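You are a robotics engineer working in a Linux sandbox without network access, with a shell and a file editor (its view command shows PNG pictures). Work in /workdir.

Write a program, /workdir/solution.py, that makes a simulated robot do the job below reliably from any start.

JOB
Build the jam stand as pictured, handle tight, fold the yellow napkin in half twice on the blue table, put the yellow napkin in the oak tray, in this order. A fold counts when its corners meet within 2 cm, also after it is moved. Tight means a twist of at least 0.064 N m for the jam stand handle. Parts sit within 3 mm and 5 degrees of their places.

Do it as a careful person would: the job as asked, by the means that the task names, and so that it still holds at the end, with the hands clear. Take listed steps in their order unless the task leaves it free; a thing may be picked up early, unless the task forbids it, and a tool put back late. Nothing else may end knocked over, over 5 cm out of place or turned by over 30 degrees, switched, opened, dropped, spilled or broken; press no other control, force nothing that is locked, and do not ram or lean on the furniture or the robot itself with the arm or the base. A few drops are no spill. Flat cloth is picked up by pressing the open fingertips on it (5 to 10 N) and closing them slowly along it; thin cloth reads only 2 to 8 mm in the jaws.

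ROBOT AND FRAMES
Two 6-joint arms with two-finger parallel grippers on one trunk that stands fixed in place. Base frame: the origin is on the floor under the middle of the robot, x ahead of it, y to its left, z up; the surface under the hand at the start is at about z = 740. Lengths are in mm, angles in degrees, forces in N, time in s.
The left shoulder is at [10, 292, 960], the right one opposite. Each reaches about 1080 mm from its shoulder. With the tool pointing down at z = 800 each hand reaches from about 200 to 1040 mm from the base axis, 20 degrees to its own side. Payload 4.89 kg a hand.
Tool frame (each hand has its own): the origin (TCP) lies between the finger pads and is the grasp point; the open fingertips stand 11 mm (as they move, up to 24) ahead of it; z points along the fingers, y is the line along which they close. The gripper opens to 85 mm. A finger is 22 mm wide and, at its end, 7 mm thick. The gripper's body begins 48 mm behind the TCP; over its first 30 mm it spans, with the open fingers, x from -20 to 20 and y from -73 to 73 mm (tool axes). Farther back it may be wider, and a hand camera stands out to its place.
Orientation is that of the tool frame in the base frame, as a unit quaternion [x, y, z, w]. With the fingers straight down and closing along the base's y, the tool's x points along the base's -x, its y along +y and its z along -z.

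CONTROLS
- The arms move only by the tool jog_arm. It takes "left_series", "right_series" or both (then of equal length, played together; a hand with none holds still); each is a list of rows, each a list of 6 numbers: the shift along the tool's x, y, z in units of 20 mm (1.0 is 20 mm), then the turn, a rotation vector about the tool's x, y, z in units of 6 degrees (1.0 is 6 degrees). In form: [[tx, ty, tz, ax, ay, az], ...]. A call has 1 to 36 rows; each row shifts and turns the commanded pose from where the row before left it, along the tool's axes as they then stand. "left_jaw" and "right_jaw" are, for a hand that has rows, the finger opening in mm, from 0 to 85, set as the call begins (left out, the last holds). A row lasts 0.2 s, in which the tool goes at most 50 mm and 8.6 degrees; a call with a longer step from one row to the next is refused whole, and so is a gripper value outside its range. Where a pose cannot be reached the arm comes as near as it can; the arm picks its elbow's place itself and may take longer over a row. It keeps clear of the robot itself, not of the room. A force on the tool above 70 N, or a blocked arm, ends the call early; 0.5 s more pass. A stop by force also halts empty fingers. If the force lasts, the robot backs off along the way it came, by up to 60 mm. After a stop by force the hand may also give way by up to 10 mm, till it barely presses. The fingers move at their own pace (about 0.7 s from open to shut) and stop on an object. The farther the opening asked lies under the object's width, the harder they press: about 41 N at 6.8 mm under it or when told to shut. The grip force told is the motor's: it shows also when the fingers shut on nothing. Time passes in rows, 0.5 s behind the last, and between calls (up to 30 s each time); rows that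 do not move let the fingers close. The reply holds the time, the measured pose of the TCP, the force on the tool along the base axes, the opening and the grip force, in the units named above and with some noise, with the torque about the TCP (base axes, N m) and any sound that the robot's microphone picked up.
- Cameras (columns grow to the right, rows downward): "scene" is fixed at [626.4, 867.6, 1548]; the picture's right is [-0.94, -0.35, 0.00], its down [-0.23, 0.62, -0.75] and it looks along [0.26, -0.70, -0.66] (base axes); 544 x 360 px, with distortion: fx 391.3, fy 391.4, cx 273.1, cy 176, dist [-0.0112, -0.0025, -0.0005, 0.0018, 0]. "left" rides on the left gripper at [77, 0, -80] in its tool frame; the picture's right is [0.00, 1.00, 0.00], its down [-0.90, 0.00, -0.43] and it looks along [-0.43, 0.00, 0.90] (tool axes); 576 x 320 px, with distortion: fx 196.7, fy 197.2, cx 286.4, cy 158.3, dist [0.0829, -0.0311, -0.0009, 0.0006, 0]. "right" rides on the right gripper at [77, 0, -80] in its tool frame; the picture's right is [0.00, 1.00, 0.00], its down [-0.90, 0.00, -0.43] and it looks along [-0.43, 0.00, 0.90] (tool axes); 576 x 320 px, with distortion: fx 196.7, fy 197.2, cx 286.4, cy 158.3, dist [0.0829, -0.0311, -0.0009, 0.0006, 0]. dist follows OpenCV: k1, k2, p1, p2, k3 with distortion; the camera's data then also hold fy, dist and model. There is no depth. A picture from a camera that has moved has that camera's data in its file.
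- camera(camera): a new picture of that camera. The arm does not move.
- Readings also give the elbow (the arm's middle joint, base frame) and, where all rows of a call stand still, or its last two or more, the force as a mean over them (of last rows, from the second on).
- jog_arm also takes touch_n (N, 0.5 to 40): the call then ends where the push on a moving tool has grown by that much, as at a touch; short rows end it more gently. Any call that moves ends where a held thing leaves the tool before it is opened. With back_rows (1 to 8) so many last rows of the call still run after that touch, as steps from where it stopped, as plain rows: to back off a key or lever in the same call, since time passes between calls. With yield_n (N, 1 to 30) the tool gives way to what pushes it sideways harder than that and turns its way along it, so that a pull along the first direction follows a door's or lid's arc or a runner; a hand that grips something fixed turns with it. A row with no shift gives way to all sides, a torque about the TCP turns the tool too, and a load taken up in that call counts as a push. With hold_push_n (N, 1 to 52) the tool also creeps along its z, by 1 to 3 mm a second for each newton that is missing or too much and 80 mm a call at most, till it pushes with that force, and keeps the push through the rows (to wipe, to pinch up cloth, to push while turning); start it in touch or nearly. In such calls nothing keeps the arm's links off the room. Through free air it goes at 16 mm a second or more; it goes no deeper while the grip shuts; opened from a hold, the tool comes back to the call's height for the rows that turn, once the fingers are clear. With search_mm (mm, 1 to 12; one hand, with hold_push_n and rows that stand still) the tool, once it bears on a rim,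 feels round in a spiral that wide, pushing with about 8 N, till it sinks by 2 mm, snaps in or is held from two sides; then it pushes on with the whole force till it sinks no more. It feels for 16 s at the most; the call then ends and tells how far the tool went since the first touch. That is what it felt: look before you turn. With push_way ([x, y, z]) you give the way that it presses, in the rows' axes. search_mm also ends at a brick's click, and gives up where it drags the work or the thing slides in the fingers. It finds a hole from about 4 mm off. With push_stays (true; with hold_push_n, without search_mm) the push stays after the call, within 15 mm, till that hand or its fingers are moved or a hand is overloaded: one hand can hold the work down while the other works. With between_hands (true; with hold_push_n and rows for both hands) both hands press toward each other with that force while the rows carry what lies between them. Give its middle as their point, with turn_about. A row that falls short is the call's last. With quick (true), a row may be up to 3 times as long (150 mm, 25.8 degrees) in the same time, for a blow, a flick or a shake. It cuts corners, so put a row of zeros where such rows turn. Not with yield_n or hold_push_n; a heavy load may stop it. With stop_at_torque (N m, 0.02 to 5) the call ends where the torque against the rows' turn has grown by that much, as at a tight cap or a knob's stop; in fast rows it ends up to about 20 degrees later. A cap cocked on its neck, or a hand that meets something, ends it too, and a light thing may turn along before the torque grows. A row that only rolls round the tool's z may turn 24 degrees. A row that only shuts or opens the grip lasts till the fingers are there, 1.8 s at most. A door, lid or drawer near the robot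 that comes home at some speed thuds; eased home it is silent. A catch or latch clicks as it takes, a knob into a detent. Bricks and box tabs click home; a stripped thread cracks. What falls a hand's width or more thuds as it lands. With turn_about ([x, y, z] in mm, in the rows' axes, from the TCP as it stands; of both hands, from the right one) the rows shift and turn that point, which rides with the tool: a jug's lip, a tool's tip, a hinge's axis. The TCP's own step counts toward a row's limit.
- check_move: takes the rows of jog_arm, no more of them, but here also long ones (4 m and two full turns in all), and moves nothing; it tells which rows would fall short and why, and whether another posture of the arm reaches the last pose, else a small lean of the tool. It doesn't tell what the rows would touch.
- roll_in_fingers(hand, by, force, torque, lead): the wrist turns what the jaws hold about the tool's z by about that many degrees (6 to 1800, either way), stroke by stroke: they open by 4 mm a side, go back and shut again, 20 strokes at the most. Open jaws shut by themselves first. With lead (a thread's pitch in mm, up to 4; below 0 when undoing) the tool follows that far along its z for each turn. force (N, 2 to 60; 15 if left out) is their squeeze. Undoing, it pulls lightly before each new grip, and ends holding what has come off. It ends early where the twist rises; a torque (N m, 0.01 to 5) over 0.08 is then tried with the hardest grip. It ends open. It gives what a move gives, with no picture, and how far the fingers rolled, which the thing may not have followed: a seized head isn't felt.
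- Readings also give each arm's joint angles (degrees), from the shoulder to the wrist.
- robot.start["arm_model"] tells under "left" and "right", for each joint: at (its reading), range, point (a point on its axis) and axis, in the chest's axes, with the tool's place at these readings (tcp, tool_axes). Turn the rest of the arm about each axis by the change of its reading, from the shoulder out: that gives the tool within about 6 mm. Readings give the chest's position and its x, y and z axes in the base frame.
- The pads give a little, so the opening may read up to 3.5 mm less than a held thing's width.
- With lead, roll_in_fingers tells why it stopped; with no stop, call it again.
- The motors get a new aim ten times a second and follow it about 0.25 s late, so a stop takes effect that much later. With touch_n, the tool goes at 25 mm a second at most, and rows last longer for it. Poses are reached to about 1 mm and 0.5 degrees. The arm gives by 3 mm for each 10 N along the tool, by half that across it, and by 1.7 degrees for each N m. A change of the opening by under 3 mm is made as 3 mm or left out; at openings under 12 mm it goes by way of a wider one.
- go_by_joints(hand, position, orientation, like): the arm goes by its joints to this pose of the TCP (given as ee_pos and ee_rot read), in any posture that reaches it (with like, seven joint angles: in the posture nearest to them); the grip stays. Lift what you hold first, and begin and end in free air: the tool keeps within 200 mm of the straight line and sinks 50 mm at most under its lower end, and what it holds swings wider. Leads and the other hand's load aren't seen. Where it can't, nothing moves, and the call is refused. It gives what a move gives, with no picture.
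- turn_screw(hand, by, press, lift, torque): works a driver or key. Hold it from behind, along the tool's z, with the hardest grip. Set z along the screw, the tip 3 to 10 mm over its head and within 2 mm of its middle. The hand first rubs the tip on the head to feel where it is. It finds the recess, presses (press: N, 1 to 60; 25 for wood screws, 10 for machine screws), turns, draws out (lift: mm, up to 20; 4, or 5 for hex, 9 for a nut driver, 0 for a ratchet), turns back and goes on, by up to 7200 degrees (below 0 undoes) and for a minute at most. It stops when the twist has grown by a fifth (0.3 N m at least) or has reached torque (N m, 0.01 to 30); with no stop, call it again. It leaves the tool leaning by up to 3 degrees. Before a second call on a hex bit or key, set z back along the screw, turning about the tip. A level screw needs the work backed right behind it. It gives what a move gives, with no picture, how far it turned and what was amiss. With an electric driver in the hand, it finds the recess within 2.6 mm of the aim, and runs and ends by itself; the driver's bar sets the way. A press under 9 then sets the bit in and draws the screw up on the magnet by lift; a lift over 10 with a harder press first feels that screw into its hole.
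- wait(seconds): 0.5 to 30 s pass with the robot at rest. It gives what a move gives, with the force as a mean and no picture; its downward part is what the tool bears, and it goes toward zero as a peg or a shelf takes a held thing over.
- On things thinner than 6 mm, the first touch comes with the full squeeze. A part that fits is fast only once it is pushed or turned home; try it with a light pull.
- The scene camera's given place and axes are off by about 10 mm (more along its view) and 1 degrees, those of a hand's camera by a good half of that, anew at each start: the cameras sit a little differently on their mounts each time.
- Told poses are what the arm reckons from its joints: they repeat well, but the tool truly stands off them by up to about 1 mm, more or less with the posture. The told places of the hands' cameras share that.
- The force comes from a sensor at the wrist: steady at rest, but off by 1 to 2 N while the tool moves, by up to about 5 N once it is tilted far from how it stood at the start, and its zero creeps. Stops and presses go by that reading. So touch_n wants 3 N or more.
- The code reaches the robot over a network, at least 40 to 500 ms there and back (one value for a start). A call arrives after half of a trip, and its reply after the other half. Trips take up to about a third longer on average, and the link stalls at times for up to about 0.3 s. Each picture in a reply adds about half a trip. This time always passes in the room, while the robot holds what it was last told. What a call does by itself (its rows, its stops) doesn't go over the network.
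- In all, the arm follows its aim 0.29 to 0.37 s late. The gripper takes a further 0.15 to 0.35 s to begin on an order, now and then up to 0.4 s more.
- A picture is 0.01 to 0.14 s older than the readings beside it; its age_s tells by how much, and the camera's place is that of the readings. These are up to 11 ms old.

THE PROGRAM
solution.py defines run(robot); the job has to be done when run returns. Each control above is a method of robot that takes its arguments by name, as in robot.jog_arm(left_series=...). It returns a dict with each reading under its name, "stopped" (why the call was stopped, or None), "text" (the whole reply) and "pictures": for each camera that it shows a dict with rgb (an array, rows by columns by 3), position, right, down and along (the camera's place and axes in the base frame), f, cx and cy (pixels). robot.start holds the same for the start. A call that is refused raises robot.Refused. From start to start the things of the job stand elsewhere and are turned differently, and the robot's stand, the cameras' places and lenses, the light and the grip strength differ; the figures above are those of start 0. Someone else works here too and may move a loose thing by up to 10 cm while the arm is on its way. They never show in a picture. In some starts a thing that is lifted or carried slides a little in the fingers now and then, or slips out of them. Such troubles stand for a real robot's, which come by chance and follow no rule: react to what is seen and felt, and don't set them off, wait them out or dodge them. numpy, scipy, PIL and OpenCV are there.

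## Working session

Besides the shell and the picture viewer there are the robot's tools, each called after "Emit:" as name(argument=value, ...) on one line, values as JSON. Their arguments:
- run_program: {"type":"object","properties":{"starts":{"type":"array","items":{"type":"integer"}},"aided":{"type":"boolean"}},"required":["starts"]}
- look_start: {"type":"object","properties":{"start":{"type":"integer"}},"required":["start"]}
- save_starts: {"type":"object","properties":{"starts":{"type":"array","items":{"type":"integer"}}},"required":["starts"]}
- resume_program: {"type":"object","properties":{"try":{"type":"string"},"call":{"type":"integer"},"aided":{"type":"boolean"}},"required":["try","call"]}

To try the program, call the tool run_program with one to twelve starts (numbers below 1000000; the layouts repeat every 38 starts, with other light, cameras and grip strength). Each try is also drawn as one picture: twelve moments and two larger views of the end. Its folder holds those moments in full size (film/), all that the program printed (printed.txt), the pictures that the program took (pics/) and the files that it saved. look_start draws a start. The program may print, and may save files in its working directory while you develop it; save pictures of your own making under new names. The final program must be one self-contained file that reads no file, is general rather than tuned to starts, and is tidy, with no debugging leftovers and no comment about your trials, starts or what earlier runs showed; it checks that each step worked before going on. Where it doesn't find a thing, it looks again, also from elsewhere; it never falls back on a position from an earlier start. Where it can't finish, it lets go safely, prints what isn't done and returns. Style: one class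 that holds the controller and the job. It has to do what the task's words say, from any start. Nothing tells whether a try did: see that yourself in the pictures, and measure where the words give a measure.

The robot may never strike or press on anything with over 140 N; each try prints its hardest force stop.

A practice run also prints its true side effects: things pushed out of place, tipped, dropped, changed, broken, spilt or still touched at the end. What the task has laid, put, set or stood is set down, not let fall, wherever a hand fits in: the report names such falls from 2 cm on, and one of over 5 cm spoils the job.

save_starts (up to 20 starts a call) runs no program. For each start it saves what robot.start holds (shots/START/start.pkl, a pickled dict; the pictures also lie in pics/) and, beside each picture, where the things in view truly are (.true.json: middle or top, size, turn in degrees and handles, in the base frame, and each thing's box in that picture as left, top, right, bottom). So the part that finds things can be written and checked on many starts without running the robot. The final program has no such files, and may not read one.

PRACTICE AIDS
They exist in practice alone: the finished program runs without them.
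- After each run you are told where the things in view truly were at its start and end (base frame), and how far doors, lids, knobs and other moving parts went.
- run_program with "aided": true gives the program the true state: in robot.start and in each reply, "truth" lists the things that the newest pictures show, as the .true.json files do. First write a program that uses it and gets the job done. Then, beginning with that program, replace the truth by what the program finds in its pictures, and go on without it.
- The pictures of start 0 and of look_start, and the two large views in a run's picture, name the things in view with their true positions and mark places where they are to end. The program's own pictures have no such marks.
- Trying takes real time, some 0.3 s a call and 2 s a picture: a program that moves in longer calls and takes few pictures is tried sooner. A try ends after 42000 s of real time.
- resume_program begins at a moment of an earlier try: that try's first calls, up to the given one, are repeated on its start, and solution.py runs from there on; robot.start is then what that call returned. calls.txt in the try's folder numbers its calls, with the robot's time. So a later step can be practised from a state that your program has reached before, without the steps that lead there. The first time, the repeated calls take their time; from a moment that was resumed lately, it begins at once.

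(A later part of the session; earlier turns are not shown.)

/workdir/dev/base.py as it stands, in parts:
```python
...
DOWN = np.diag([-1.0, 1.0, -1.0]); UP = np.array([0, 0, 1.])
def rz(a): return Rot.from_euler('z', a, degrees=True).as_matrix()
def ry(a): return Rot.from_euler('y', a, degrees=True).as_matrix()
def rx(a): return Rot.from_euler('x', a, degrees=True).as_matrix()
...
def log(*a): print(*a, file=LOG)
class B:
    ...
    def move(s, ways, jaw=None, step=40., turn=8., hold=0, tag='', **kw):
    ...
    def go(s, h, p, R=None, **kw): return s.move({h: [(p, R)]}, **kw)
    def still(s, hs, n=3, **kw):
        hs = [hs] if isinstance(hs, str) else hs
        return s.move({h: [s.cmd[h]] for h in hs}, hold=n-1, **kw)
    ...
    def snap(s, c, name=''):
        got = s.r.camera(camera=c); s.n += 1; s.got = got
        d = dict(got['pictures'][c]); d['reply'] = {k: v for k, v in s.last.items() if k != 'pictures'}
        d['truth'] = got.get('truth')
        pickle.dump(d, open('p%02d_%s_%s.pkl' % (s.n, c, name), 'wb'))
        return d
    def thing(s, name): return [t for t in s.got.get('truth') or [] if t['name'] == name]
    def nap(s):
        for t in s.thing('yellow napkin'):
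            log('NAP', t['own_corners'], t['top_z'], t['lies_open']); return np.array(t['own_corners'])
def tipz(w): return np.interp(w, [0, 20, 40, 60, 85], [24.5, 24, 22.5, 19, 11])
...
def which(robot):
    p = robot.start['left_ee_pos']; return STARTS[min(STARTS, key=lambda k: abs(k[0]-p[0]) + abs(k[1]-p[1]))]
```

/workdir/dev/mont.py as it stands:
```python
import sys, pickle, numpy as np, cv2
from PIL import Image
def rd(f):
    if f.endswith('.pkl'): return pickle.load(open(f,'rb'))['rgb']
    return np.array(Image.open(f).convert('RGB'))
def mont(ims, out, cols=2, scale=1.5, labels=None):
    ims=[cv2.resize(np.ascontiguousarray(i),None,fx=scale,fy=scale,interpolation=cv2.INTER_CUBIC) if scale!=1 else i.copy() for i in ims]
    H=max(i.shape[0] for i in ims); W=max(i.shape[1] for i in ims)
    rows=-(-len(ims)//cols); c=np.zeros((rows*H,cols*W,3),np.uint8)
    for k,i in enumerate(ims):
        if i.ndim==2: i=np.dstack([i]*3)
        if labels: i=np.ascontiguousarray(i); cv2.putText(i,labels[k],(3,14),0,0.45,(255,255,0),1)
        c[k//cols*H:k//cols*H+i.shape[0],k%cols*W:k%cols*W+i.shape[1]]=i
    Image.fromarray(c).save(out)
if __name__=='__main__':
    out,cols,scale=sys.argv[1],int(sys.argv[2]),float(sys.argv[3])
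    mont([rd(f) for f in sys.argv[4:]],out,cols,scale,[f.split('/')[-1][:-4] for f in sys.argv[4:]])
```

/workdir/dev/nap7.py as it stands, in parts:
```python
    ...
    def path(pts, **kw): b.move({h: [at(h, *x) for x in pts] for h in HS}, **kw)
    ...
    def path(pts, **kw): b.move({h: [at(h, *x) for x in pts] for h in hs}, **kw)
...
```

```bash
cd /workdir; for s in 0 1 3 4 6 7 8 9 11 12 13 16; do echo "== $s $(grep VAR runs/010_start$s/log.txt) w: $(grep pinch runs/010_start$s/log.txt | sed 's/.* w \([0-9.]*\) .*/\1/' | tr '\n' ' ')"; grep -E "RES|reach|blocked" runs/010_start$s/log.txt | grep -vE "RES (side|fold1   ? [0-5] )" | cut -c5-110; done
```

```text
== 0 VAR {} w: 1.5 2.1 2.4 3.6 2.1 
fold1  361  A[ -3 361] B[0 3] D[ -2 359] top 754
rr [-2.5 33.6 -2.8] 0.4 t 41.8 [820.0, -45.8, 960.7] F [-0.9, -0.1, 0.1] T [-0.02, 0.06, 0.02] w 2.4 41.4 
rr [-1.4 17.4 -2.8] 0.2 t 41.8 [684.0, -62.9, 963.1] F [0.7, -0.4, 0.6] T [0.07, -0.02, 0.02] w 3.6 6.8  [
hang    37  A[-6  7] B[-7  6] D[-5 37] top 952
laid2   35  A[-4 -2] B[-3 -3] D[ 6 31] top 772
fold2   35  A[-4 -1] B[-3 -3] D[ 6 31] top 769
shut3   35  A[ -7 -15] B[ -6 -17] D[ 3 17] top 770
laid3   40  A[-19 -35] B[-20 -34] D[-19 -35] top 769
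tray    40  A[-19 -35] B[-20 -34] D[-19 -35] top 766
== 1 VAR {'prof': 'B'} w: 2.0 2.0 2.8 2.0 2.0 
fold1  360  A[ -1 360] B[0 1] D[ -1 358] top 749
hang    29  A[ 0 28] B[-2 25] D[-2 29] top 950
laid2   26  A[-4  3] B[ 2 -3] D[ 2 23] top 773
fold2   26  A[-4  4] B[ 2 -2] D[ 2 24] top 770
shut3   26  A[-5  4] B[ 1 -2] D[ 1 24] top 772
laid3   14  A[-8 -8] B[-5 -8] D[-3  5] top 769
tray    14  A[-8 -8] B[-4 -8] D[-3  5] top 758
== 3 VAR {'prof': 'C', 'he': 25, 'hover': 18} w: 1.9 2.4 1.9 1.9 0.0 
fold1  360  A[  0 360] B[0 2] D[  0 359] top 747
rr [-2.6 33.4 -4.2] 0.3 t 42.6 [819.4, -47.4, 959.3] F [-1.5, -0.4, -0.3] T [0.03, 0.05, 0.0] w 1.9 39.6  
rr [-1.7 16.7 -3.8] 0.1 t 42.6 [682.9, -64.1, 962.1] F [2.7, 0.5, 0.1] T [-0.04, 0.12, -0.01] w 1.9 5.4  [
hang   161  A[-148   56] B[-76  17] D[1 4] top 949
laid2  164  A[-151   65] B[-87  59] D[-8 61] top 799
fold2  167  A[-153   66] B[-89  60] D[-10  62] top 795
shut3  167  A[-153   66] B[-89  60] D[-10  62] top 795
laid3  167  A[-154   63] B[-90  58] D[-11  62] top 795
tray   167  A[-154   63] B[-90  58] D[-11  62] top 795
== 4 VAR {'prof': 'D', 'he': 25, 'hover': 14, 'frac': 0.35} w: 2.0 2.4 2.7 1.5 1.5 
fold1  360  A[ -1 360] B[0 1] D[ -2 359] top 753
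rr [-2.1 32.8 -3. ] 0.3 t 44.8 [819.1, -46.3, 960.4] F [-3.2, -0.5, -0.4] T [-0.01, 0.04, 0.0] w 2.7 8.6  
rr [-1.8 16.3 -4.3] 0.4 t 44.8 [683.3, -63.3, 961.6] F [2.7, -0.6, 0.7] T [0.14, -0.06, 0.07] w 1.5 33.8  
hang    34  A[ 0 21] B[-4  8] D[ 0 34] top 951
laid2   37  A[-3  2] B[-2 -1] D[ 9 34] top 781
fold2   36  A[-3  1] B[-2 -1] D[ 9 33] top 770
shut3   33  A[ -8 -13] B[ -6 -12] D[ 4 18] top 778
laid3   84  A[-19 -79] B[-24 -76] D[ -8 -62] top 776
tray    84  A[-20 -79] B[-25 -76] D[ -9 -62] top 776
== 6 VAR {'t2': 45, 'he': 15, 'hover': 16, 't3': 45} w: 2.5 2.5 2.5 2.0 1.7 
fold1  359  A[ -1 359] B[-1  1] D[  0 358] top 748
rr [-2.4 32.5 -4.1] 0.3 t 42.0 [818.5, -47.0, 959.4] F [-4.3, -0.3, 0.1] T [-0.06, 0.03, 0.0] w 2.5 32.9  
rr [-1.2 17.3 -3.7] 0.4 t 42.0 [684.0, -62.1, 962.1] F [3.3, 0.9, 0.6] T [-0.08, -0.12, -0.01] w 2.0 32.8 
hang    38  A[-15  20] B[-10  20] D[-7 37] top 952
rr [  0.7 -55.4  61.2] 14.8 t 46.1 [821.2, 122.4, 835.0] F [-6.5, 0.5, -2.3] T [-0.14, -0.08, 0.05] w 2.5 
rr [ -0.1 -49.3  54.9] 12.1 t 46.1 [685.2, 130.1, 830.9] F [4.1, -0.1, 0.8] T [-0.01, -0.2, 0.07] w 2.0 32
laid2   61  A[-14  -6] B[ -6 -11] D[ 3 49] top 826
fold2   61  A[-15  -5] B[ -7 -10] D[ 5 50] top 792
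shut3   61  A[-15  -5] B[ -7 -10] D[ 5 50] top 787
laid3   29  A[-13   6] B[-4 -3] D[ 3 25] top 796
tray    29  A[-14   6] B[-5 -3] D[ 3 25] top 789
== 7 VAR {'pull': 5, 'W2': 40, 'F2': 15, 'he': 8, 'hover': 14, 'W3': 24} w: 2.3 2.0 2.7 2.0 1.6 
fold1  360  A[ -1 360] B[0 1] D[  0 359] top 746
rr [-3.1 32.  -5.6] 0.3 t 42.9 [817.7, -48.2, 957.8] F [-7.6, -1.0, -0.3] T [-0.04, 0.13, 0.02] w 2.7 14.7
rr [ 0.  16.1 -6. ] 0.6 t 42.9 [681.0, -64.1, 959.2] F [6.6, 0.2, -0.9] T [0.16, -0.26, 0.08] w 1.6 41.6  
hang    47  A[-7 10] B[1 9] D[-8 46] top 951
laid2   58  A[-16   6] B[-2  0] D[ 1 58] top 769
fold2   59  A[-16   7] B[-1  0] D[ 2 59] top 769
shut3   59  A[-15   6] B[-1 -1] D[ 2 58] top 775
laid3   80  A[-60 -46] B[-54 -46] D[-32 -18] top 778
tray    80  A[-60 -45] B[-54 -45] D[-32 -17] top 778
== 8 VAR {'step': 40, 'he': 20, 'hover': 16, 'lift': 90} w: 2.0 2.0 2.8 2.0 0.0 
fold1  360  A[ -3 360] B[-1  1] D[ -3 358] top 752
rr [-2.1 33.8 -4.4] 0.1 t 45.0 [819.9, -45.6, 959.1] F [-1.4, -0.3, 0.3] T [0.01, 0.06, 0.01] w 2.8 8.2  [
rr [-1.5 17.3 -4.8] 0.4 t 45.0 [683.9, -63.0, 961.1] F [2.1, 1.2, -1.3] T [-0.12, -0.01, -0.11] w 2.0 5.1 
hang    42  A[-4 19] B[-5  8] D[-6 42] top 950
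laid2   41  A[-1 -2] B[-1 -3] D[ 8 37] top 778
fold2   42  A[-1 -2] B[-1 -4] D[ 8 37] top 770
shut3   42  A[-1 -2] B[-1 -4] D[ 8 37] top 770
laid3   42  A[-1 -2] B[-1 -4] D[ 7 37] top 770
rr [ 41.3 104.5 -65.6] 34.9 t 74.1 [956.3, 489.5, 809.4] F [0.9, 0.5, 0.2] T [-0.06, 0.07, -0.08] w 24.8 0
tray    42  A[-1 -2] B[-1 -4] D[ 7 37] top 770
== 9 VAR {'step': 8, 'he': 15, 'hover': 12, 's3': 10} w: 1.9 1.9 2.7 2.7 2.3 
fold1  360  A[  1 360] B[0 1] D[  1 358] top 748
rr [-2.7 32.3 -3.6] 0.2 t 45.0 [818.5, -47.9, 959.9] F [-1.0, 0.4, -0.1] T [-0.08, 0.02, -0.01] w 2.7 8.3 
rr [-0.9 16.5 -4.2] 0.2 t 45.0 [683.4, -63.3, 961.7] F [1.5, 0.5, -0.7] T [-0.02, 0.05, -0.02] w 2.7 17.1 
hang    37  A[-5 15] B[-8 13] D[-3 37] top 949
laid2   52  A[-3  1] B[-2 -2] D[10 49] top 771
fold2   51  A[-3  2] B[-2 -1] D[10 49] top 775
shut3   46  A[ 0 -5] B[-2 -4] D[13 39] top 780
laid3   41  A[-14 -38] B[-9 -9] D[-11 -29] top 767
tray    41  A[-14 -39] B[-10 -10] D[-11 -29] top 762
== 11 VAR {'t2': 60, 'he': 22, 'hover': 18, 't3': 50, 'prof': 'D'} w: 2.0 2.3 2.9 1.7 0.0 
fold1  360  A[ -2 360] B[0 2] D[ -1 358] top 753
rr [-2.7 32.7 -4.4] 0.3 t 43.3 [819.0, -47.4, 959.1] F [-2.4, -0.5, -0.7] T [0.01, -0.05, 0.02] w 2.9 7.5 
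rr [-1.3 16.8 -4.8] 0.3 t 43.3 [683.8, -63.8, 961.1] F [1.6, -0.9, -0.3] T [0.14, -0.11, -0.01] w 1.7 33.7
hang    32  A[-2 19] B[-2  3] D[-6 31] top 949
rr [  1.4 -61.1  81.6] 28.6 t 46.7 [821.5, 120.3, 858.1] F [-3.6, 1.0, 0.6] T [-0.03, 0.0, 0.04] w 2.9 8.1
rr [ -0.  -52.3  76.6] 25.9 t 46.7 [684.5, 129.9, 854.2] F [3.3, -2.4, 1.8] T [0.34, 0.05, 0.06] w 1.7 33.
laid2   38  A[-6 -3] B[ 1 -4] D[ 2 34] top 849
fold2   35  A[-5 -2] B[ 2 -3] D[ 3 32] top 774
shut3   35  A[-5 -2] B[ 2 -3] D[ 3 32] top 774
laid3   35  A[-5 -1] B[ 2 -3] D[ 7 31] top 774
tray    35  A[-5 -1] B[ 2 -3] D[ 7 31] top 774
== 12 VAR {'W2': 20, 'F2': 15, 'he': 20, 'hover': 16, 'lift': 130, 't3': 0} w: 1.9 2.6 0.0 1.6 0.0 
fold1  361  A[ -3 361] B[0 3] D[ -2 359] top 748
hang   352  A[ -5 352] B[1 2] D[ -3 349] top 752
laid2  352  A[ -5 352] B[1 2] D[ -3 349] top 752
fold2  352  A[ -5 352] B[1 2] D[ -3 349] top 752
shut3  352  A[ -5 352] B[1 2] D[ -3 349] top 752
laid3  352  A[ 68 345] B[1 2] D[ 70 342] top 752
tray   352  A[ 68 345] B[1 2] D[ 70 342] top 752
== 13 VAR {'W2': 50, 'F2': 20, 'pull': 3, 'he': 15, 'hover': 20, 'frac': 0.3} w: 2.4 2.4 3.2 2.8 0.0 
fold1  360  A[ -1 360] B[0 1] D[  0 358] top 747
rr [-3.4 28.2 -5.9] 0.3 t 42.4 [818.5, -50.1, 957.6] F [-1.2, -0.1, 0.0] T [0.03, 0.0, -0.01] w 3.2 36.1  
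rr [-2.8 15.9 -8.6] 0.4 t 42.4 [679.0, -62.6, 957.3] F [1.7, -0.5, -0.8] T [0.04, 0.03, -0.01] w 2.4 35.2 
hang    14  A[-1 12] B[0 8] D[-4 13] top 952
laid2   16  A[-5  5] B[0 0] D[-6 15] top 779
fold2   15  A[-6  4] B[-1 -1] D[-7 13] top 777
shut3   15  A[-6  4] B[-1 -1] D[-7 13] top 777
laid3   15  A[-6  5] B[-1 -1] D[-6 14] top 777
tray    15  A[-6  5] B[-1 -1] D[-6 14] top 777
== 16 VAR {'bias': 6, 't2': 25, 'he': 20, 'hover': 16} w: 2.0 2.0 0.0 3.7 0.0 
fold1  360  A[ -1 360] B[0 1] D[  0 358] top 744
hang   350  A[  8 345] B[-6 -5] D[  7 340] top 793
rr [ -0.7 -18.2  22.5] 1.8 t 44.9 [820.9, 145.9, 806.7] F [-1.1, -0.6, 0.2] T [0.08, -0.17, 0.04] w 0.0 32
rr [  0.3 -10.2  15.3] 0.5 t 44.9 [684.7, 154.7, 801.6] F [0.4, -0.5, 0.4] T [0.09, 0.03, 0.04] w 1.7 39.7
laid2  124  A[-52 110] B[-17  -5] D[-43 116] top 790
fold2  124  A[-53 109] B[-17  -6] D[-45 115] top 773
shut3  124  A[-53 109] B[-17  -6] D[-45 115] top 773
laid3  124  A[-66 102] B[-16  -8] D[-59 109] top 773
tray   124  A[-66 102] B[-16  -8] D[-59 109] top 773
```

```bash
cd /workdir; grep -h "reach" runs/010_start{0,6,11,8}/log.txt | sed 's/ F \[.*w [0-9.]* [0-9.]*//' | cut -c1-400; python3 - <<'EOF'
import sys,glob; sys.path.insert(0,'dev')
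from mont import *
ims=[];L=[]
for s in (0,1,13,9,8):
    for n in ('hang','laid2','side'):
        ims.append(rd(glob.glob(f'runs/010_start{s}/p*_{n}.pkl')[0])); L.append(f'{s} {n}')
mont(ims,'view/a.png',3,1,L)
EOF
```

```text
L  err [-2.5 33.6 -2.8] 0.4 t 41.8 [820.0, -45.8, 960.7](row 16: joint 3 at its end (1 is at the shoulder); short by 16.0 mm and 0.0 degrees)']
R  err [-1.4 17.4 -2.8] 0.2 t 41.8 [684.0, -62.9, 963.1](row 16: joint 3 at its end (1 is at the shoulder); short by 16.0 mm and 0.0 degrees)']
L  err [-2.4 32.5 -4.1] 0.3 t 42.0 [818.5, -47.0, 959.4](row 16: joint 3 at its end (1 is at the shoulder); short by 15.0 mm and 0.0 degrees)']
R  err [-1.2 17.3 -3.7] 0.4 t 42.0 [684.0, -62.1, 962.1](row 16: joint 3 at its end (1 is at the shoulder); short by 15.0 mm and 0.0 degrees)']
L  err [  0.7 -55.4  61.2] 14.8 t 46.1 [821.2, 122.4, 835.0](row 14: joint 6 at its end (1 is at the shoulder); short by 11.0 mm and 2.0 degrees)']
R  err [ -0.1 -49.3  54.9] 12.1 t 46.1 [685.2, 130.1, 830.9](row 14: joint 6 at its end (1 is at the shoulder); short by 11.0 mm and 2.0 degrees)']
L  err [-2.7 32.7 -4.4] 0.3 t 43.3 [819.0, -47.4, 959.1](row 16: joint 3 at its end (1 is at the shoulder); short by 15.0 mm and 0.0 degrees)']
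R  err [-1.3 16.8 -4.8] 0.3 t 43.3 [683.8, -63.8, 961.1](row 16: joint 3 at its end (1 is at the shoulder); short by 15.0 mm and 0.0 degrees)']
L  err [  1.4 -61.1  81.6] 28.6 t 46.7 [821.5, 120.3, 858.1](row 13: joint 6 at its end (1 is at the shoulder); short by 10.0 mm and 3.0 degrees)']
R  err [ -0.  -52.3  76.6] 25.9 t 46.7 [684.5, 129.9, 854.2](row 13: joint 6 at its end (1 is at the shoulder); short by 10.0 mm and 3.0 degrees)']
L  err [-2.1 33.8 -4.4] 0.1 t 45.0 [819.9, -45.6, 959.1](row 16: joint 3 at its end (1 is at the shoulder); short by 16.0 mm and 0.0 degrees)']
R  err [-1.5 17.3 -4.8] 0.4 t 45.0 [683.9, -63.0, 961.1](row 16: joint 3 at its end (1 is at the shoulder); short by 16.0 mm and 0.0 degrees)']
L  err [ 41.3 104.5 -65.6] 34.9 t 74.1 [956.3, 489.5, 809.4](row 3: joint 3 at its end (1 is at the shoulder); short by 26.0 mm and 0.0 degrees)']
```

View /workdir/view/a.png

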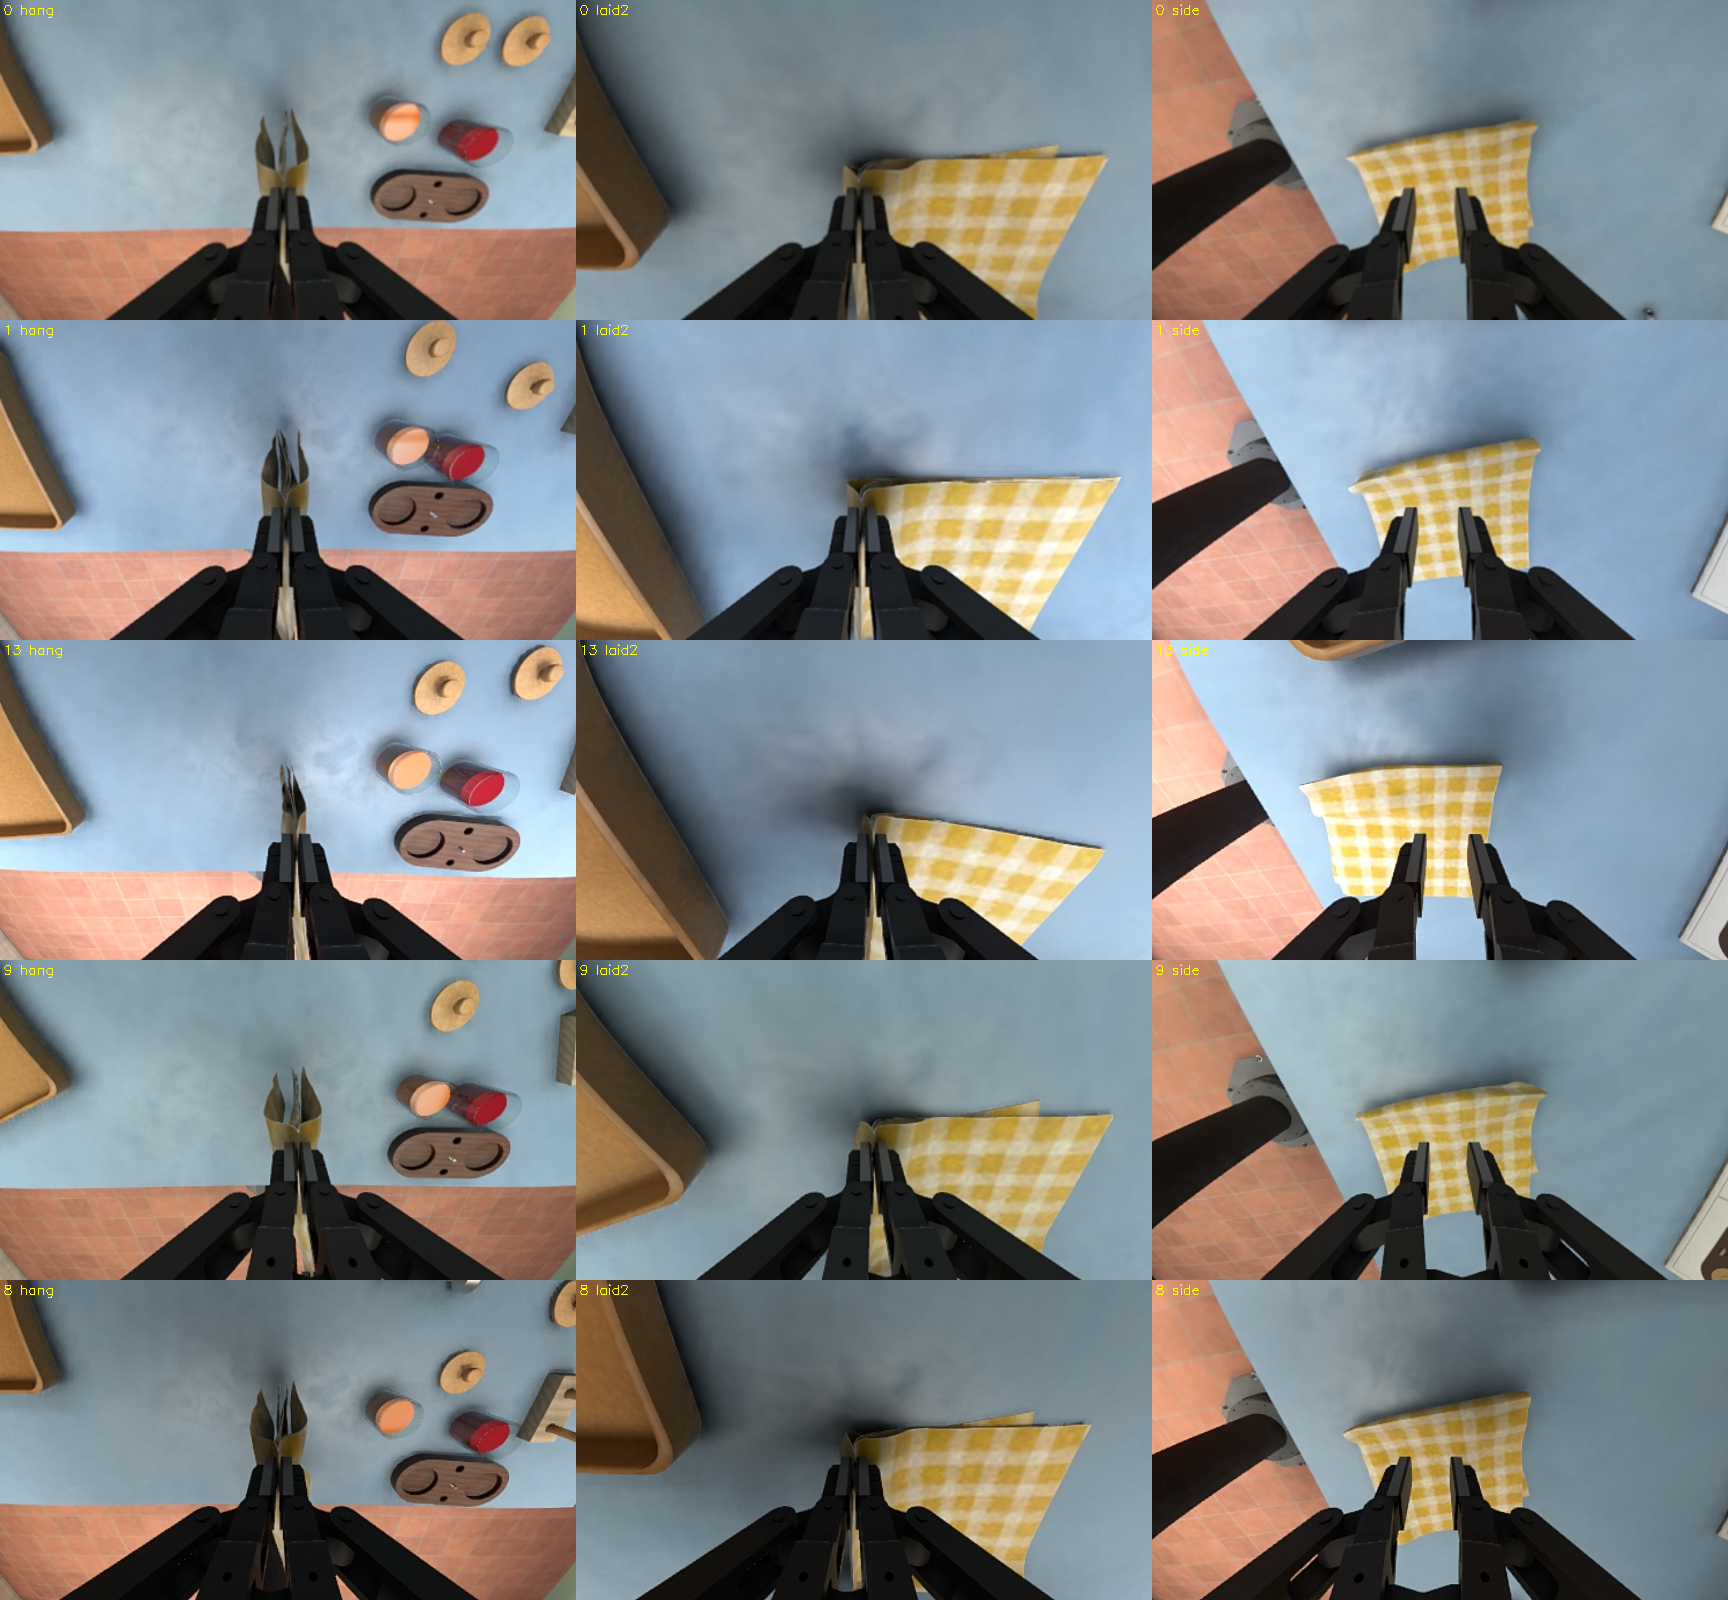

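```bash
cd /workdir
cat > dev/nap8.py <<'EOF'
HS = ['left', 'right']; SG = {'left': 1, 'right': -1}
def tcp(pt, R, w): return pt - R @ np.array([-11*np.clip(R[2, 0]*6, -1, 1), 0, tipz(w)]), R
def spread(c): return max(np.linalg.norm(a-b) for a in c for b in c)
def pinch(b, P, R, W, F, top=70):
    hs = list(P)
    b.move({h: [tcp(P[h] + top*UP, R[h], W), tcp(P[h] + 4*UP, R[h], W)] for h in hs}, jaw=W, step=30)
    b.still(hs, 4, hold_push_n=F, tag='press')
    b.still(hs, 4, jaw=0, hold_push_n=F, tag='pinch')
def res(b, name, yaw=0):
    b.pic = b.snap('left', name); c = b.nap(); d = (c - c[2]) @ rz(yaw)
    log('RES %-6s %3.0f  A%s B%s D%s top %d' % (name, spread(c), d[0, :2].round().astype(int), d[1, :2].round().astype(int), d[3, :2].round().astype(int), b.thing('yellow napkin')[0]['top_z'])); return c
def edge(d, p0, e, z):
    s = np.arange(-60, 80.); P = np.r_[p0[:2], z] + s[:, None]*e; v = P - d['position']; w = v @ d['along']
    u = (d['cx'] + d['f']*(v @ d['right'])/w).astype(int); r = (d['cy'] + d['f']*(v @ d['down'])/w).astype(int)
    c = d['rgb'][np.clip(r, 0, 319), np.clip(u, 0, 575)].astype(int); m = c[:, 0] > c[:, 2]
    return s[np.argmin(m)]
def napkin(b, W2, F2, ol, prof, he, mode, d3=30, W3=44, F3=6, steps=4, t=0, frac=.5, pull=0, bias=0, lift=55):
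    A, Bc, C, D = b.nap().astype(float)
    ex = (D-A+C-Bc); ex /= np.linalg.norm(ex); ey = np.cross(UP, ex); yaw = np.degrees(np.arctan2(ex[1], ex[0]))
    mid = (A+Bc+C+D)/4; half = np.linalg.norm(A+D-Bc-C)/4 - 16; L = np.linalg.norm(D+C-A-Bc)/4
    R0 = {h: rz(-SG[h]*90) @ DOWN for h in HS}
    b.move({h: [(np.array([780, 25 + SG[h]*220, 950]), R0[h])] for h in HS})
    pinch(b, {h: mid + SG[h]*half*ey for h in HS}, {h: rz(yaw) @ R0[h] for h in HS}, 30, 8)
    def at(h, c, z, a, t): return tcp(np.r_[c[:2], 741 + z] + SG[h]*half*rz(a)[:, 1], rz(a) @ ry(-t) @ R0[h], 0)
    def path(pts, **kw): b.move({h: [at(h, *x) for x in pts] for h in HS}, **kw)
    path([(mid, 20, yaw, 0), (mid, L + 5, yaw, 0), ([865, 25], L + 5, 0, 0)], step=20, hold=2)
    path([([795, 25], L - 35, 0, 9), ([695, 25], 50, 0, 36), ([640, 25], 12, 0, 45)], step=20)
    b.still(HS, 3, jaw=25)
    b.move({h: [(b.cmd[h][0] - 25*b.cmd[h][1][:, 2] + 10*UP, None), (b.cmd[h][0] + 100*UP, None)] for h in HS}, step=30)
    b.move({'left': [([760, 90, 870], DOWN)], 'right': [([600, -100, 870], ry(-25) @ DOWN)]})
    A, Bc, C, D = res(b, 'fold1').astype(float)
    far = (A+Bc+C+D)/4; far[2] = 742; ey = (A+D-Bc-C)*[1, 1, 0]; L2 = np.linalg.norm(ey)/4; ey /= 4*L2; ex = np.cross(ey, UP); yaw = np.degrees(np.arctan2(ex[1], ex[0]))
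    wid = far[0] - 630; far -= bias*ey
    off = {'left': ol, 'right': -wid + 16}; R0 = {'left': DOWN, 'right': ry(-25) @ DOWN}; hs = HS
    pinch(b, {h: far + off[h]*ex for h in hs}, {h: rz(yaw) @ R0[h] for h in hs}, W2, F2)
    off['right'] -= pull
    def at(h, y, z, t=0): return tcp(np.r_[far[:2], 742 + z] + off[h]*ex + y*ey, rz(yaw) @ rx(-t) @ R0[h], 0)
    def path(pts, **kw): b.move({h: [at(h, *x) for x in pts] for h in hs}, **kw)
    E = 115; Lh = L2 - W2/2 + 5
    way = {'A': [(-215, Lh + 20), (-195, Lh - 8), (-110, Lh - 20), (-10, he + 15), (0, he)],
           'B': [(-200, Lh + 20), (-160, Lh - 20), (-30, he + 25), (0, he)]}[prof]
    path([(0, 20), (0, Lh + 20), (E + way[0][0], Lh + 20)], step=20, hold=4); res(b, 'hang')
    path([(E + s, z) for s, z in way[1:]], step=20); res(b, 'laid2')
    crest = far - wid*frac*ex + E*ey; R = rz(yaw) @ DOWN
    b.still(hs, 3, jaw=16 if mode == 'wipe' else 30)
    if mode == 'slide':
        b.move({'right': [at('right', E, 80), ([560, -200, 950], DOWN)]}); res(b, 'fold2')
        b.move({'left': [tcp(crest + 10*UP, R, 30)]}, step=15)
    else:
        path([(E + 15, 10), (E + 45, 10), (E + 55, 80)] if mode == 'wipe' else [(E, 80)], step=20)
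        b.move({'right': [([560, -200, 950], DOWN)], 'left': [(crest + [60, 0, 90], DOWN)]}, jaw=W3); res(b, 'fold2')
        s = edge(b.pic, crest, ey, 750); log('RES edge at', s, 'from corners', ((crest + s*ey - b.nap().mean(0)) @ ey).round())
    tray = [t for t in b.r.start['truth'] if t['name'] == 'napkin tray'][0]
    tc = np.array(tray['top']); ta = (tray['yaw'] + 45) % 90 - 45; d = rz(ta)[:, 1]
    if mode in ('end', 'slide'):
        if mode == 'end': b.move({'left': [tcp(crest + 60*UP, R, W3), tcp(crest + (he - 4)*UP, R, W3)]}, step=20)
        b.still('left', 4, jaw=0, tag='pinch'); back = 0
    else:
        back = d3 - s if mode == 'wipe' else d3; R3 = rz(yaw) @ rx(-t) @ DOWN; P = crest + (W3/2 - back)*ey
        b.move({'left': [tcp(P + 60*UP, R3, W3), tcp(P + 8*UP, R3, W3)]}, step=20)
        b.still('left', 4, hold_push_n=F3, tag='press'); res(b, 'press')
        if steps:
            for k in range(steps):
                w = W3*(1 - (k + 1)/steps); p, Q = b.cmd['left']
                b.go('left', p - W3/steps/2*ey + (tipz(w) - tipz(w + W3/steps))*UP, Q, jaw=w if w > 1 else 0, step=12, hold=1, tag='close')
            b.still('left', 2, tag='pinch')
        else: b.still('left', 4, jaw=0, hold_push_n=F3, tag='pinch'); back -= W3/2
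    res(b, 'shut3'); crest = crest - back*ey; tc = tc + (.5 - frac)*wid*rz(ta)[:, 0]
    lean = np.degrees(np.arcsin(np.clip((np.hypot(*(tc + 50*d - [60, 420, 0])[:2]) - 880)/242, 0, .5))); Rt = rz(ta) @ ry(-lean) @ DOWN
    if lift < 100: way = [tcp(crest + (lift + 5)*UP + 45*ey, R, 0), tcp(tc - 100*d + lift*UP, Rt, 0), tcp(tc + 10*d + (lift - 10)*UP, Rt, 0)]
    else: way = [tcp(crest + lift*UP - 60*ey, R, 0), tcp(tc - 120*d + lift*UP, Rt, 0), tcp(tc - 60*d + 125*UP, Rt, 0), tcp(tc + 25*d + 35*UP, Rt, 0)]
    b.move({'left': [tcp(crest + 20*UP + 5*ey, R, 0)] + way + [tcp(tc + 50*d + 12*UP, Rt, 0)]}, step=20)
    res(b, 'laid3', ta)
    b.still('left', 3, jaw=20)
    b.move({'left': [tcp(tc + 80*d + 12*UP, Rt, 20), tcp(tc + 85*d + 70*UP, Rt, 20), (tc + [-60, 0, 130], ry(-10) @ DOWN)]}, step=20)
    b.still('left', 3, jaw=85); res(b, 'tray', ta)
EOF
cat > dev/e8.py <<'EOF'
def run(robot):
    b = B(robot)
    v = {0: (50, 20, -16, 'B', 12, 'wipe', 30, 44, 6, 4, 0), 1: (60, 20, -16, 'B', 12, 'wipe', 30, 44, 6, 0, 0), 3: (50, 20, -9, 'B', 12, 'wipe', 35, 50, 6, 4, 6),
         4: (60, 25, -9, 'B', 8, 'wipe', 25, 40, 10, 1, 5), 6: (50, 30, -16, 'A', 12, 'wipe', 40, 56, 10, 0, 5), 7: (70, 20, -12, 'B', 12, 'stand', 18, 60, 4, 4, 4),
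         8: (50, 20, -25, 'B', 12, 'end', 0, 36, 0, 0, 0, .15), 9: (60, 15, -12, 'B', 12, 'slide'), 11: (50, 15, -9, 'A', 12, 'wipe', 30, 44, 3, 4, 8, .3),
         12: (60, 20, -12, 'B', 12, 'wipe', 45, 60, 6, 5, 4, .5, -3, 0, 190), 13: (40, 20, -6, 'B', 12, 'wipe', 30, 44, 6, 4, 5, .12), 16: (60, 20, -12, 'B', 12, 'wipe', 20, 36, 6, 3, 6, .5, 0, 4)}[which(robot)]
    log('VAR', v); napkin(b, *v)
EOF
cat > dev/res.sh <<'EOF'
#!/bin/bash
for d in $(ls -d runs/$1_start* | sort -t t -k3 -n); do echo "== ${d#*start} $(grep VAR $d/log.txt) w: $(grep pinch $d/log.txt | sed 's/.* w \([0-9.]*\) .*/\1/' | tr '\n' ' ')"; grep -E "^RES" $d/log.txt | grep -vE "RES (fold1|press|laid2|laid3)" | cut -c5-90;  grep -E "reach|blocked|stopped" $d/log.txt | sed 's/ F \[.*w [0-9.]* [0-9.]*//' | cut -c1-60,110-170 | head -2; done
EOF
chmod +x dev/res.sh; cat dev/base.py dev/nap8.py dev/e8.py > solution.py; python3 -m py_compile solution.py
```

```text
(no output)
```

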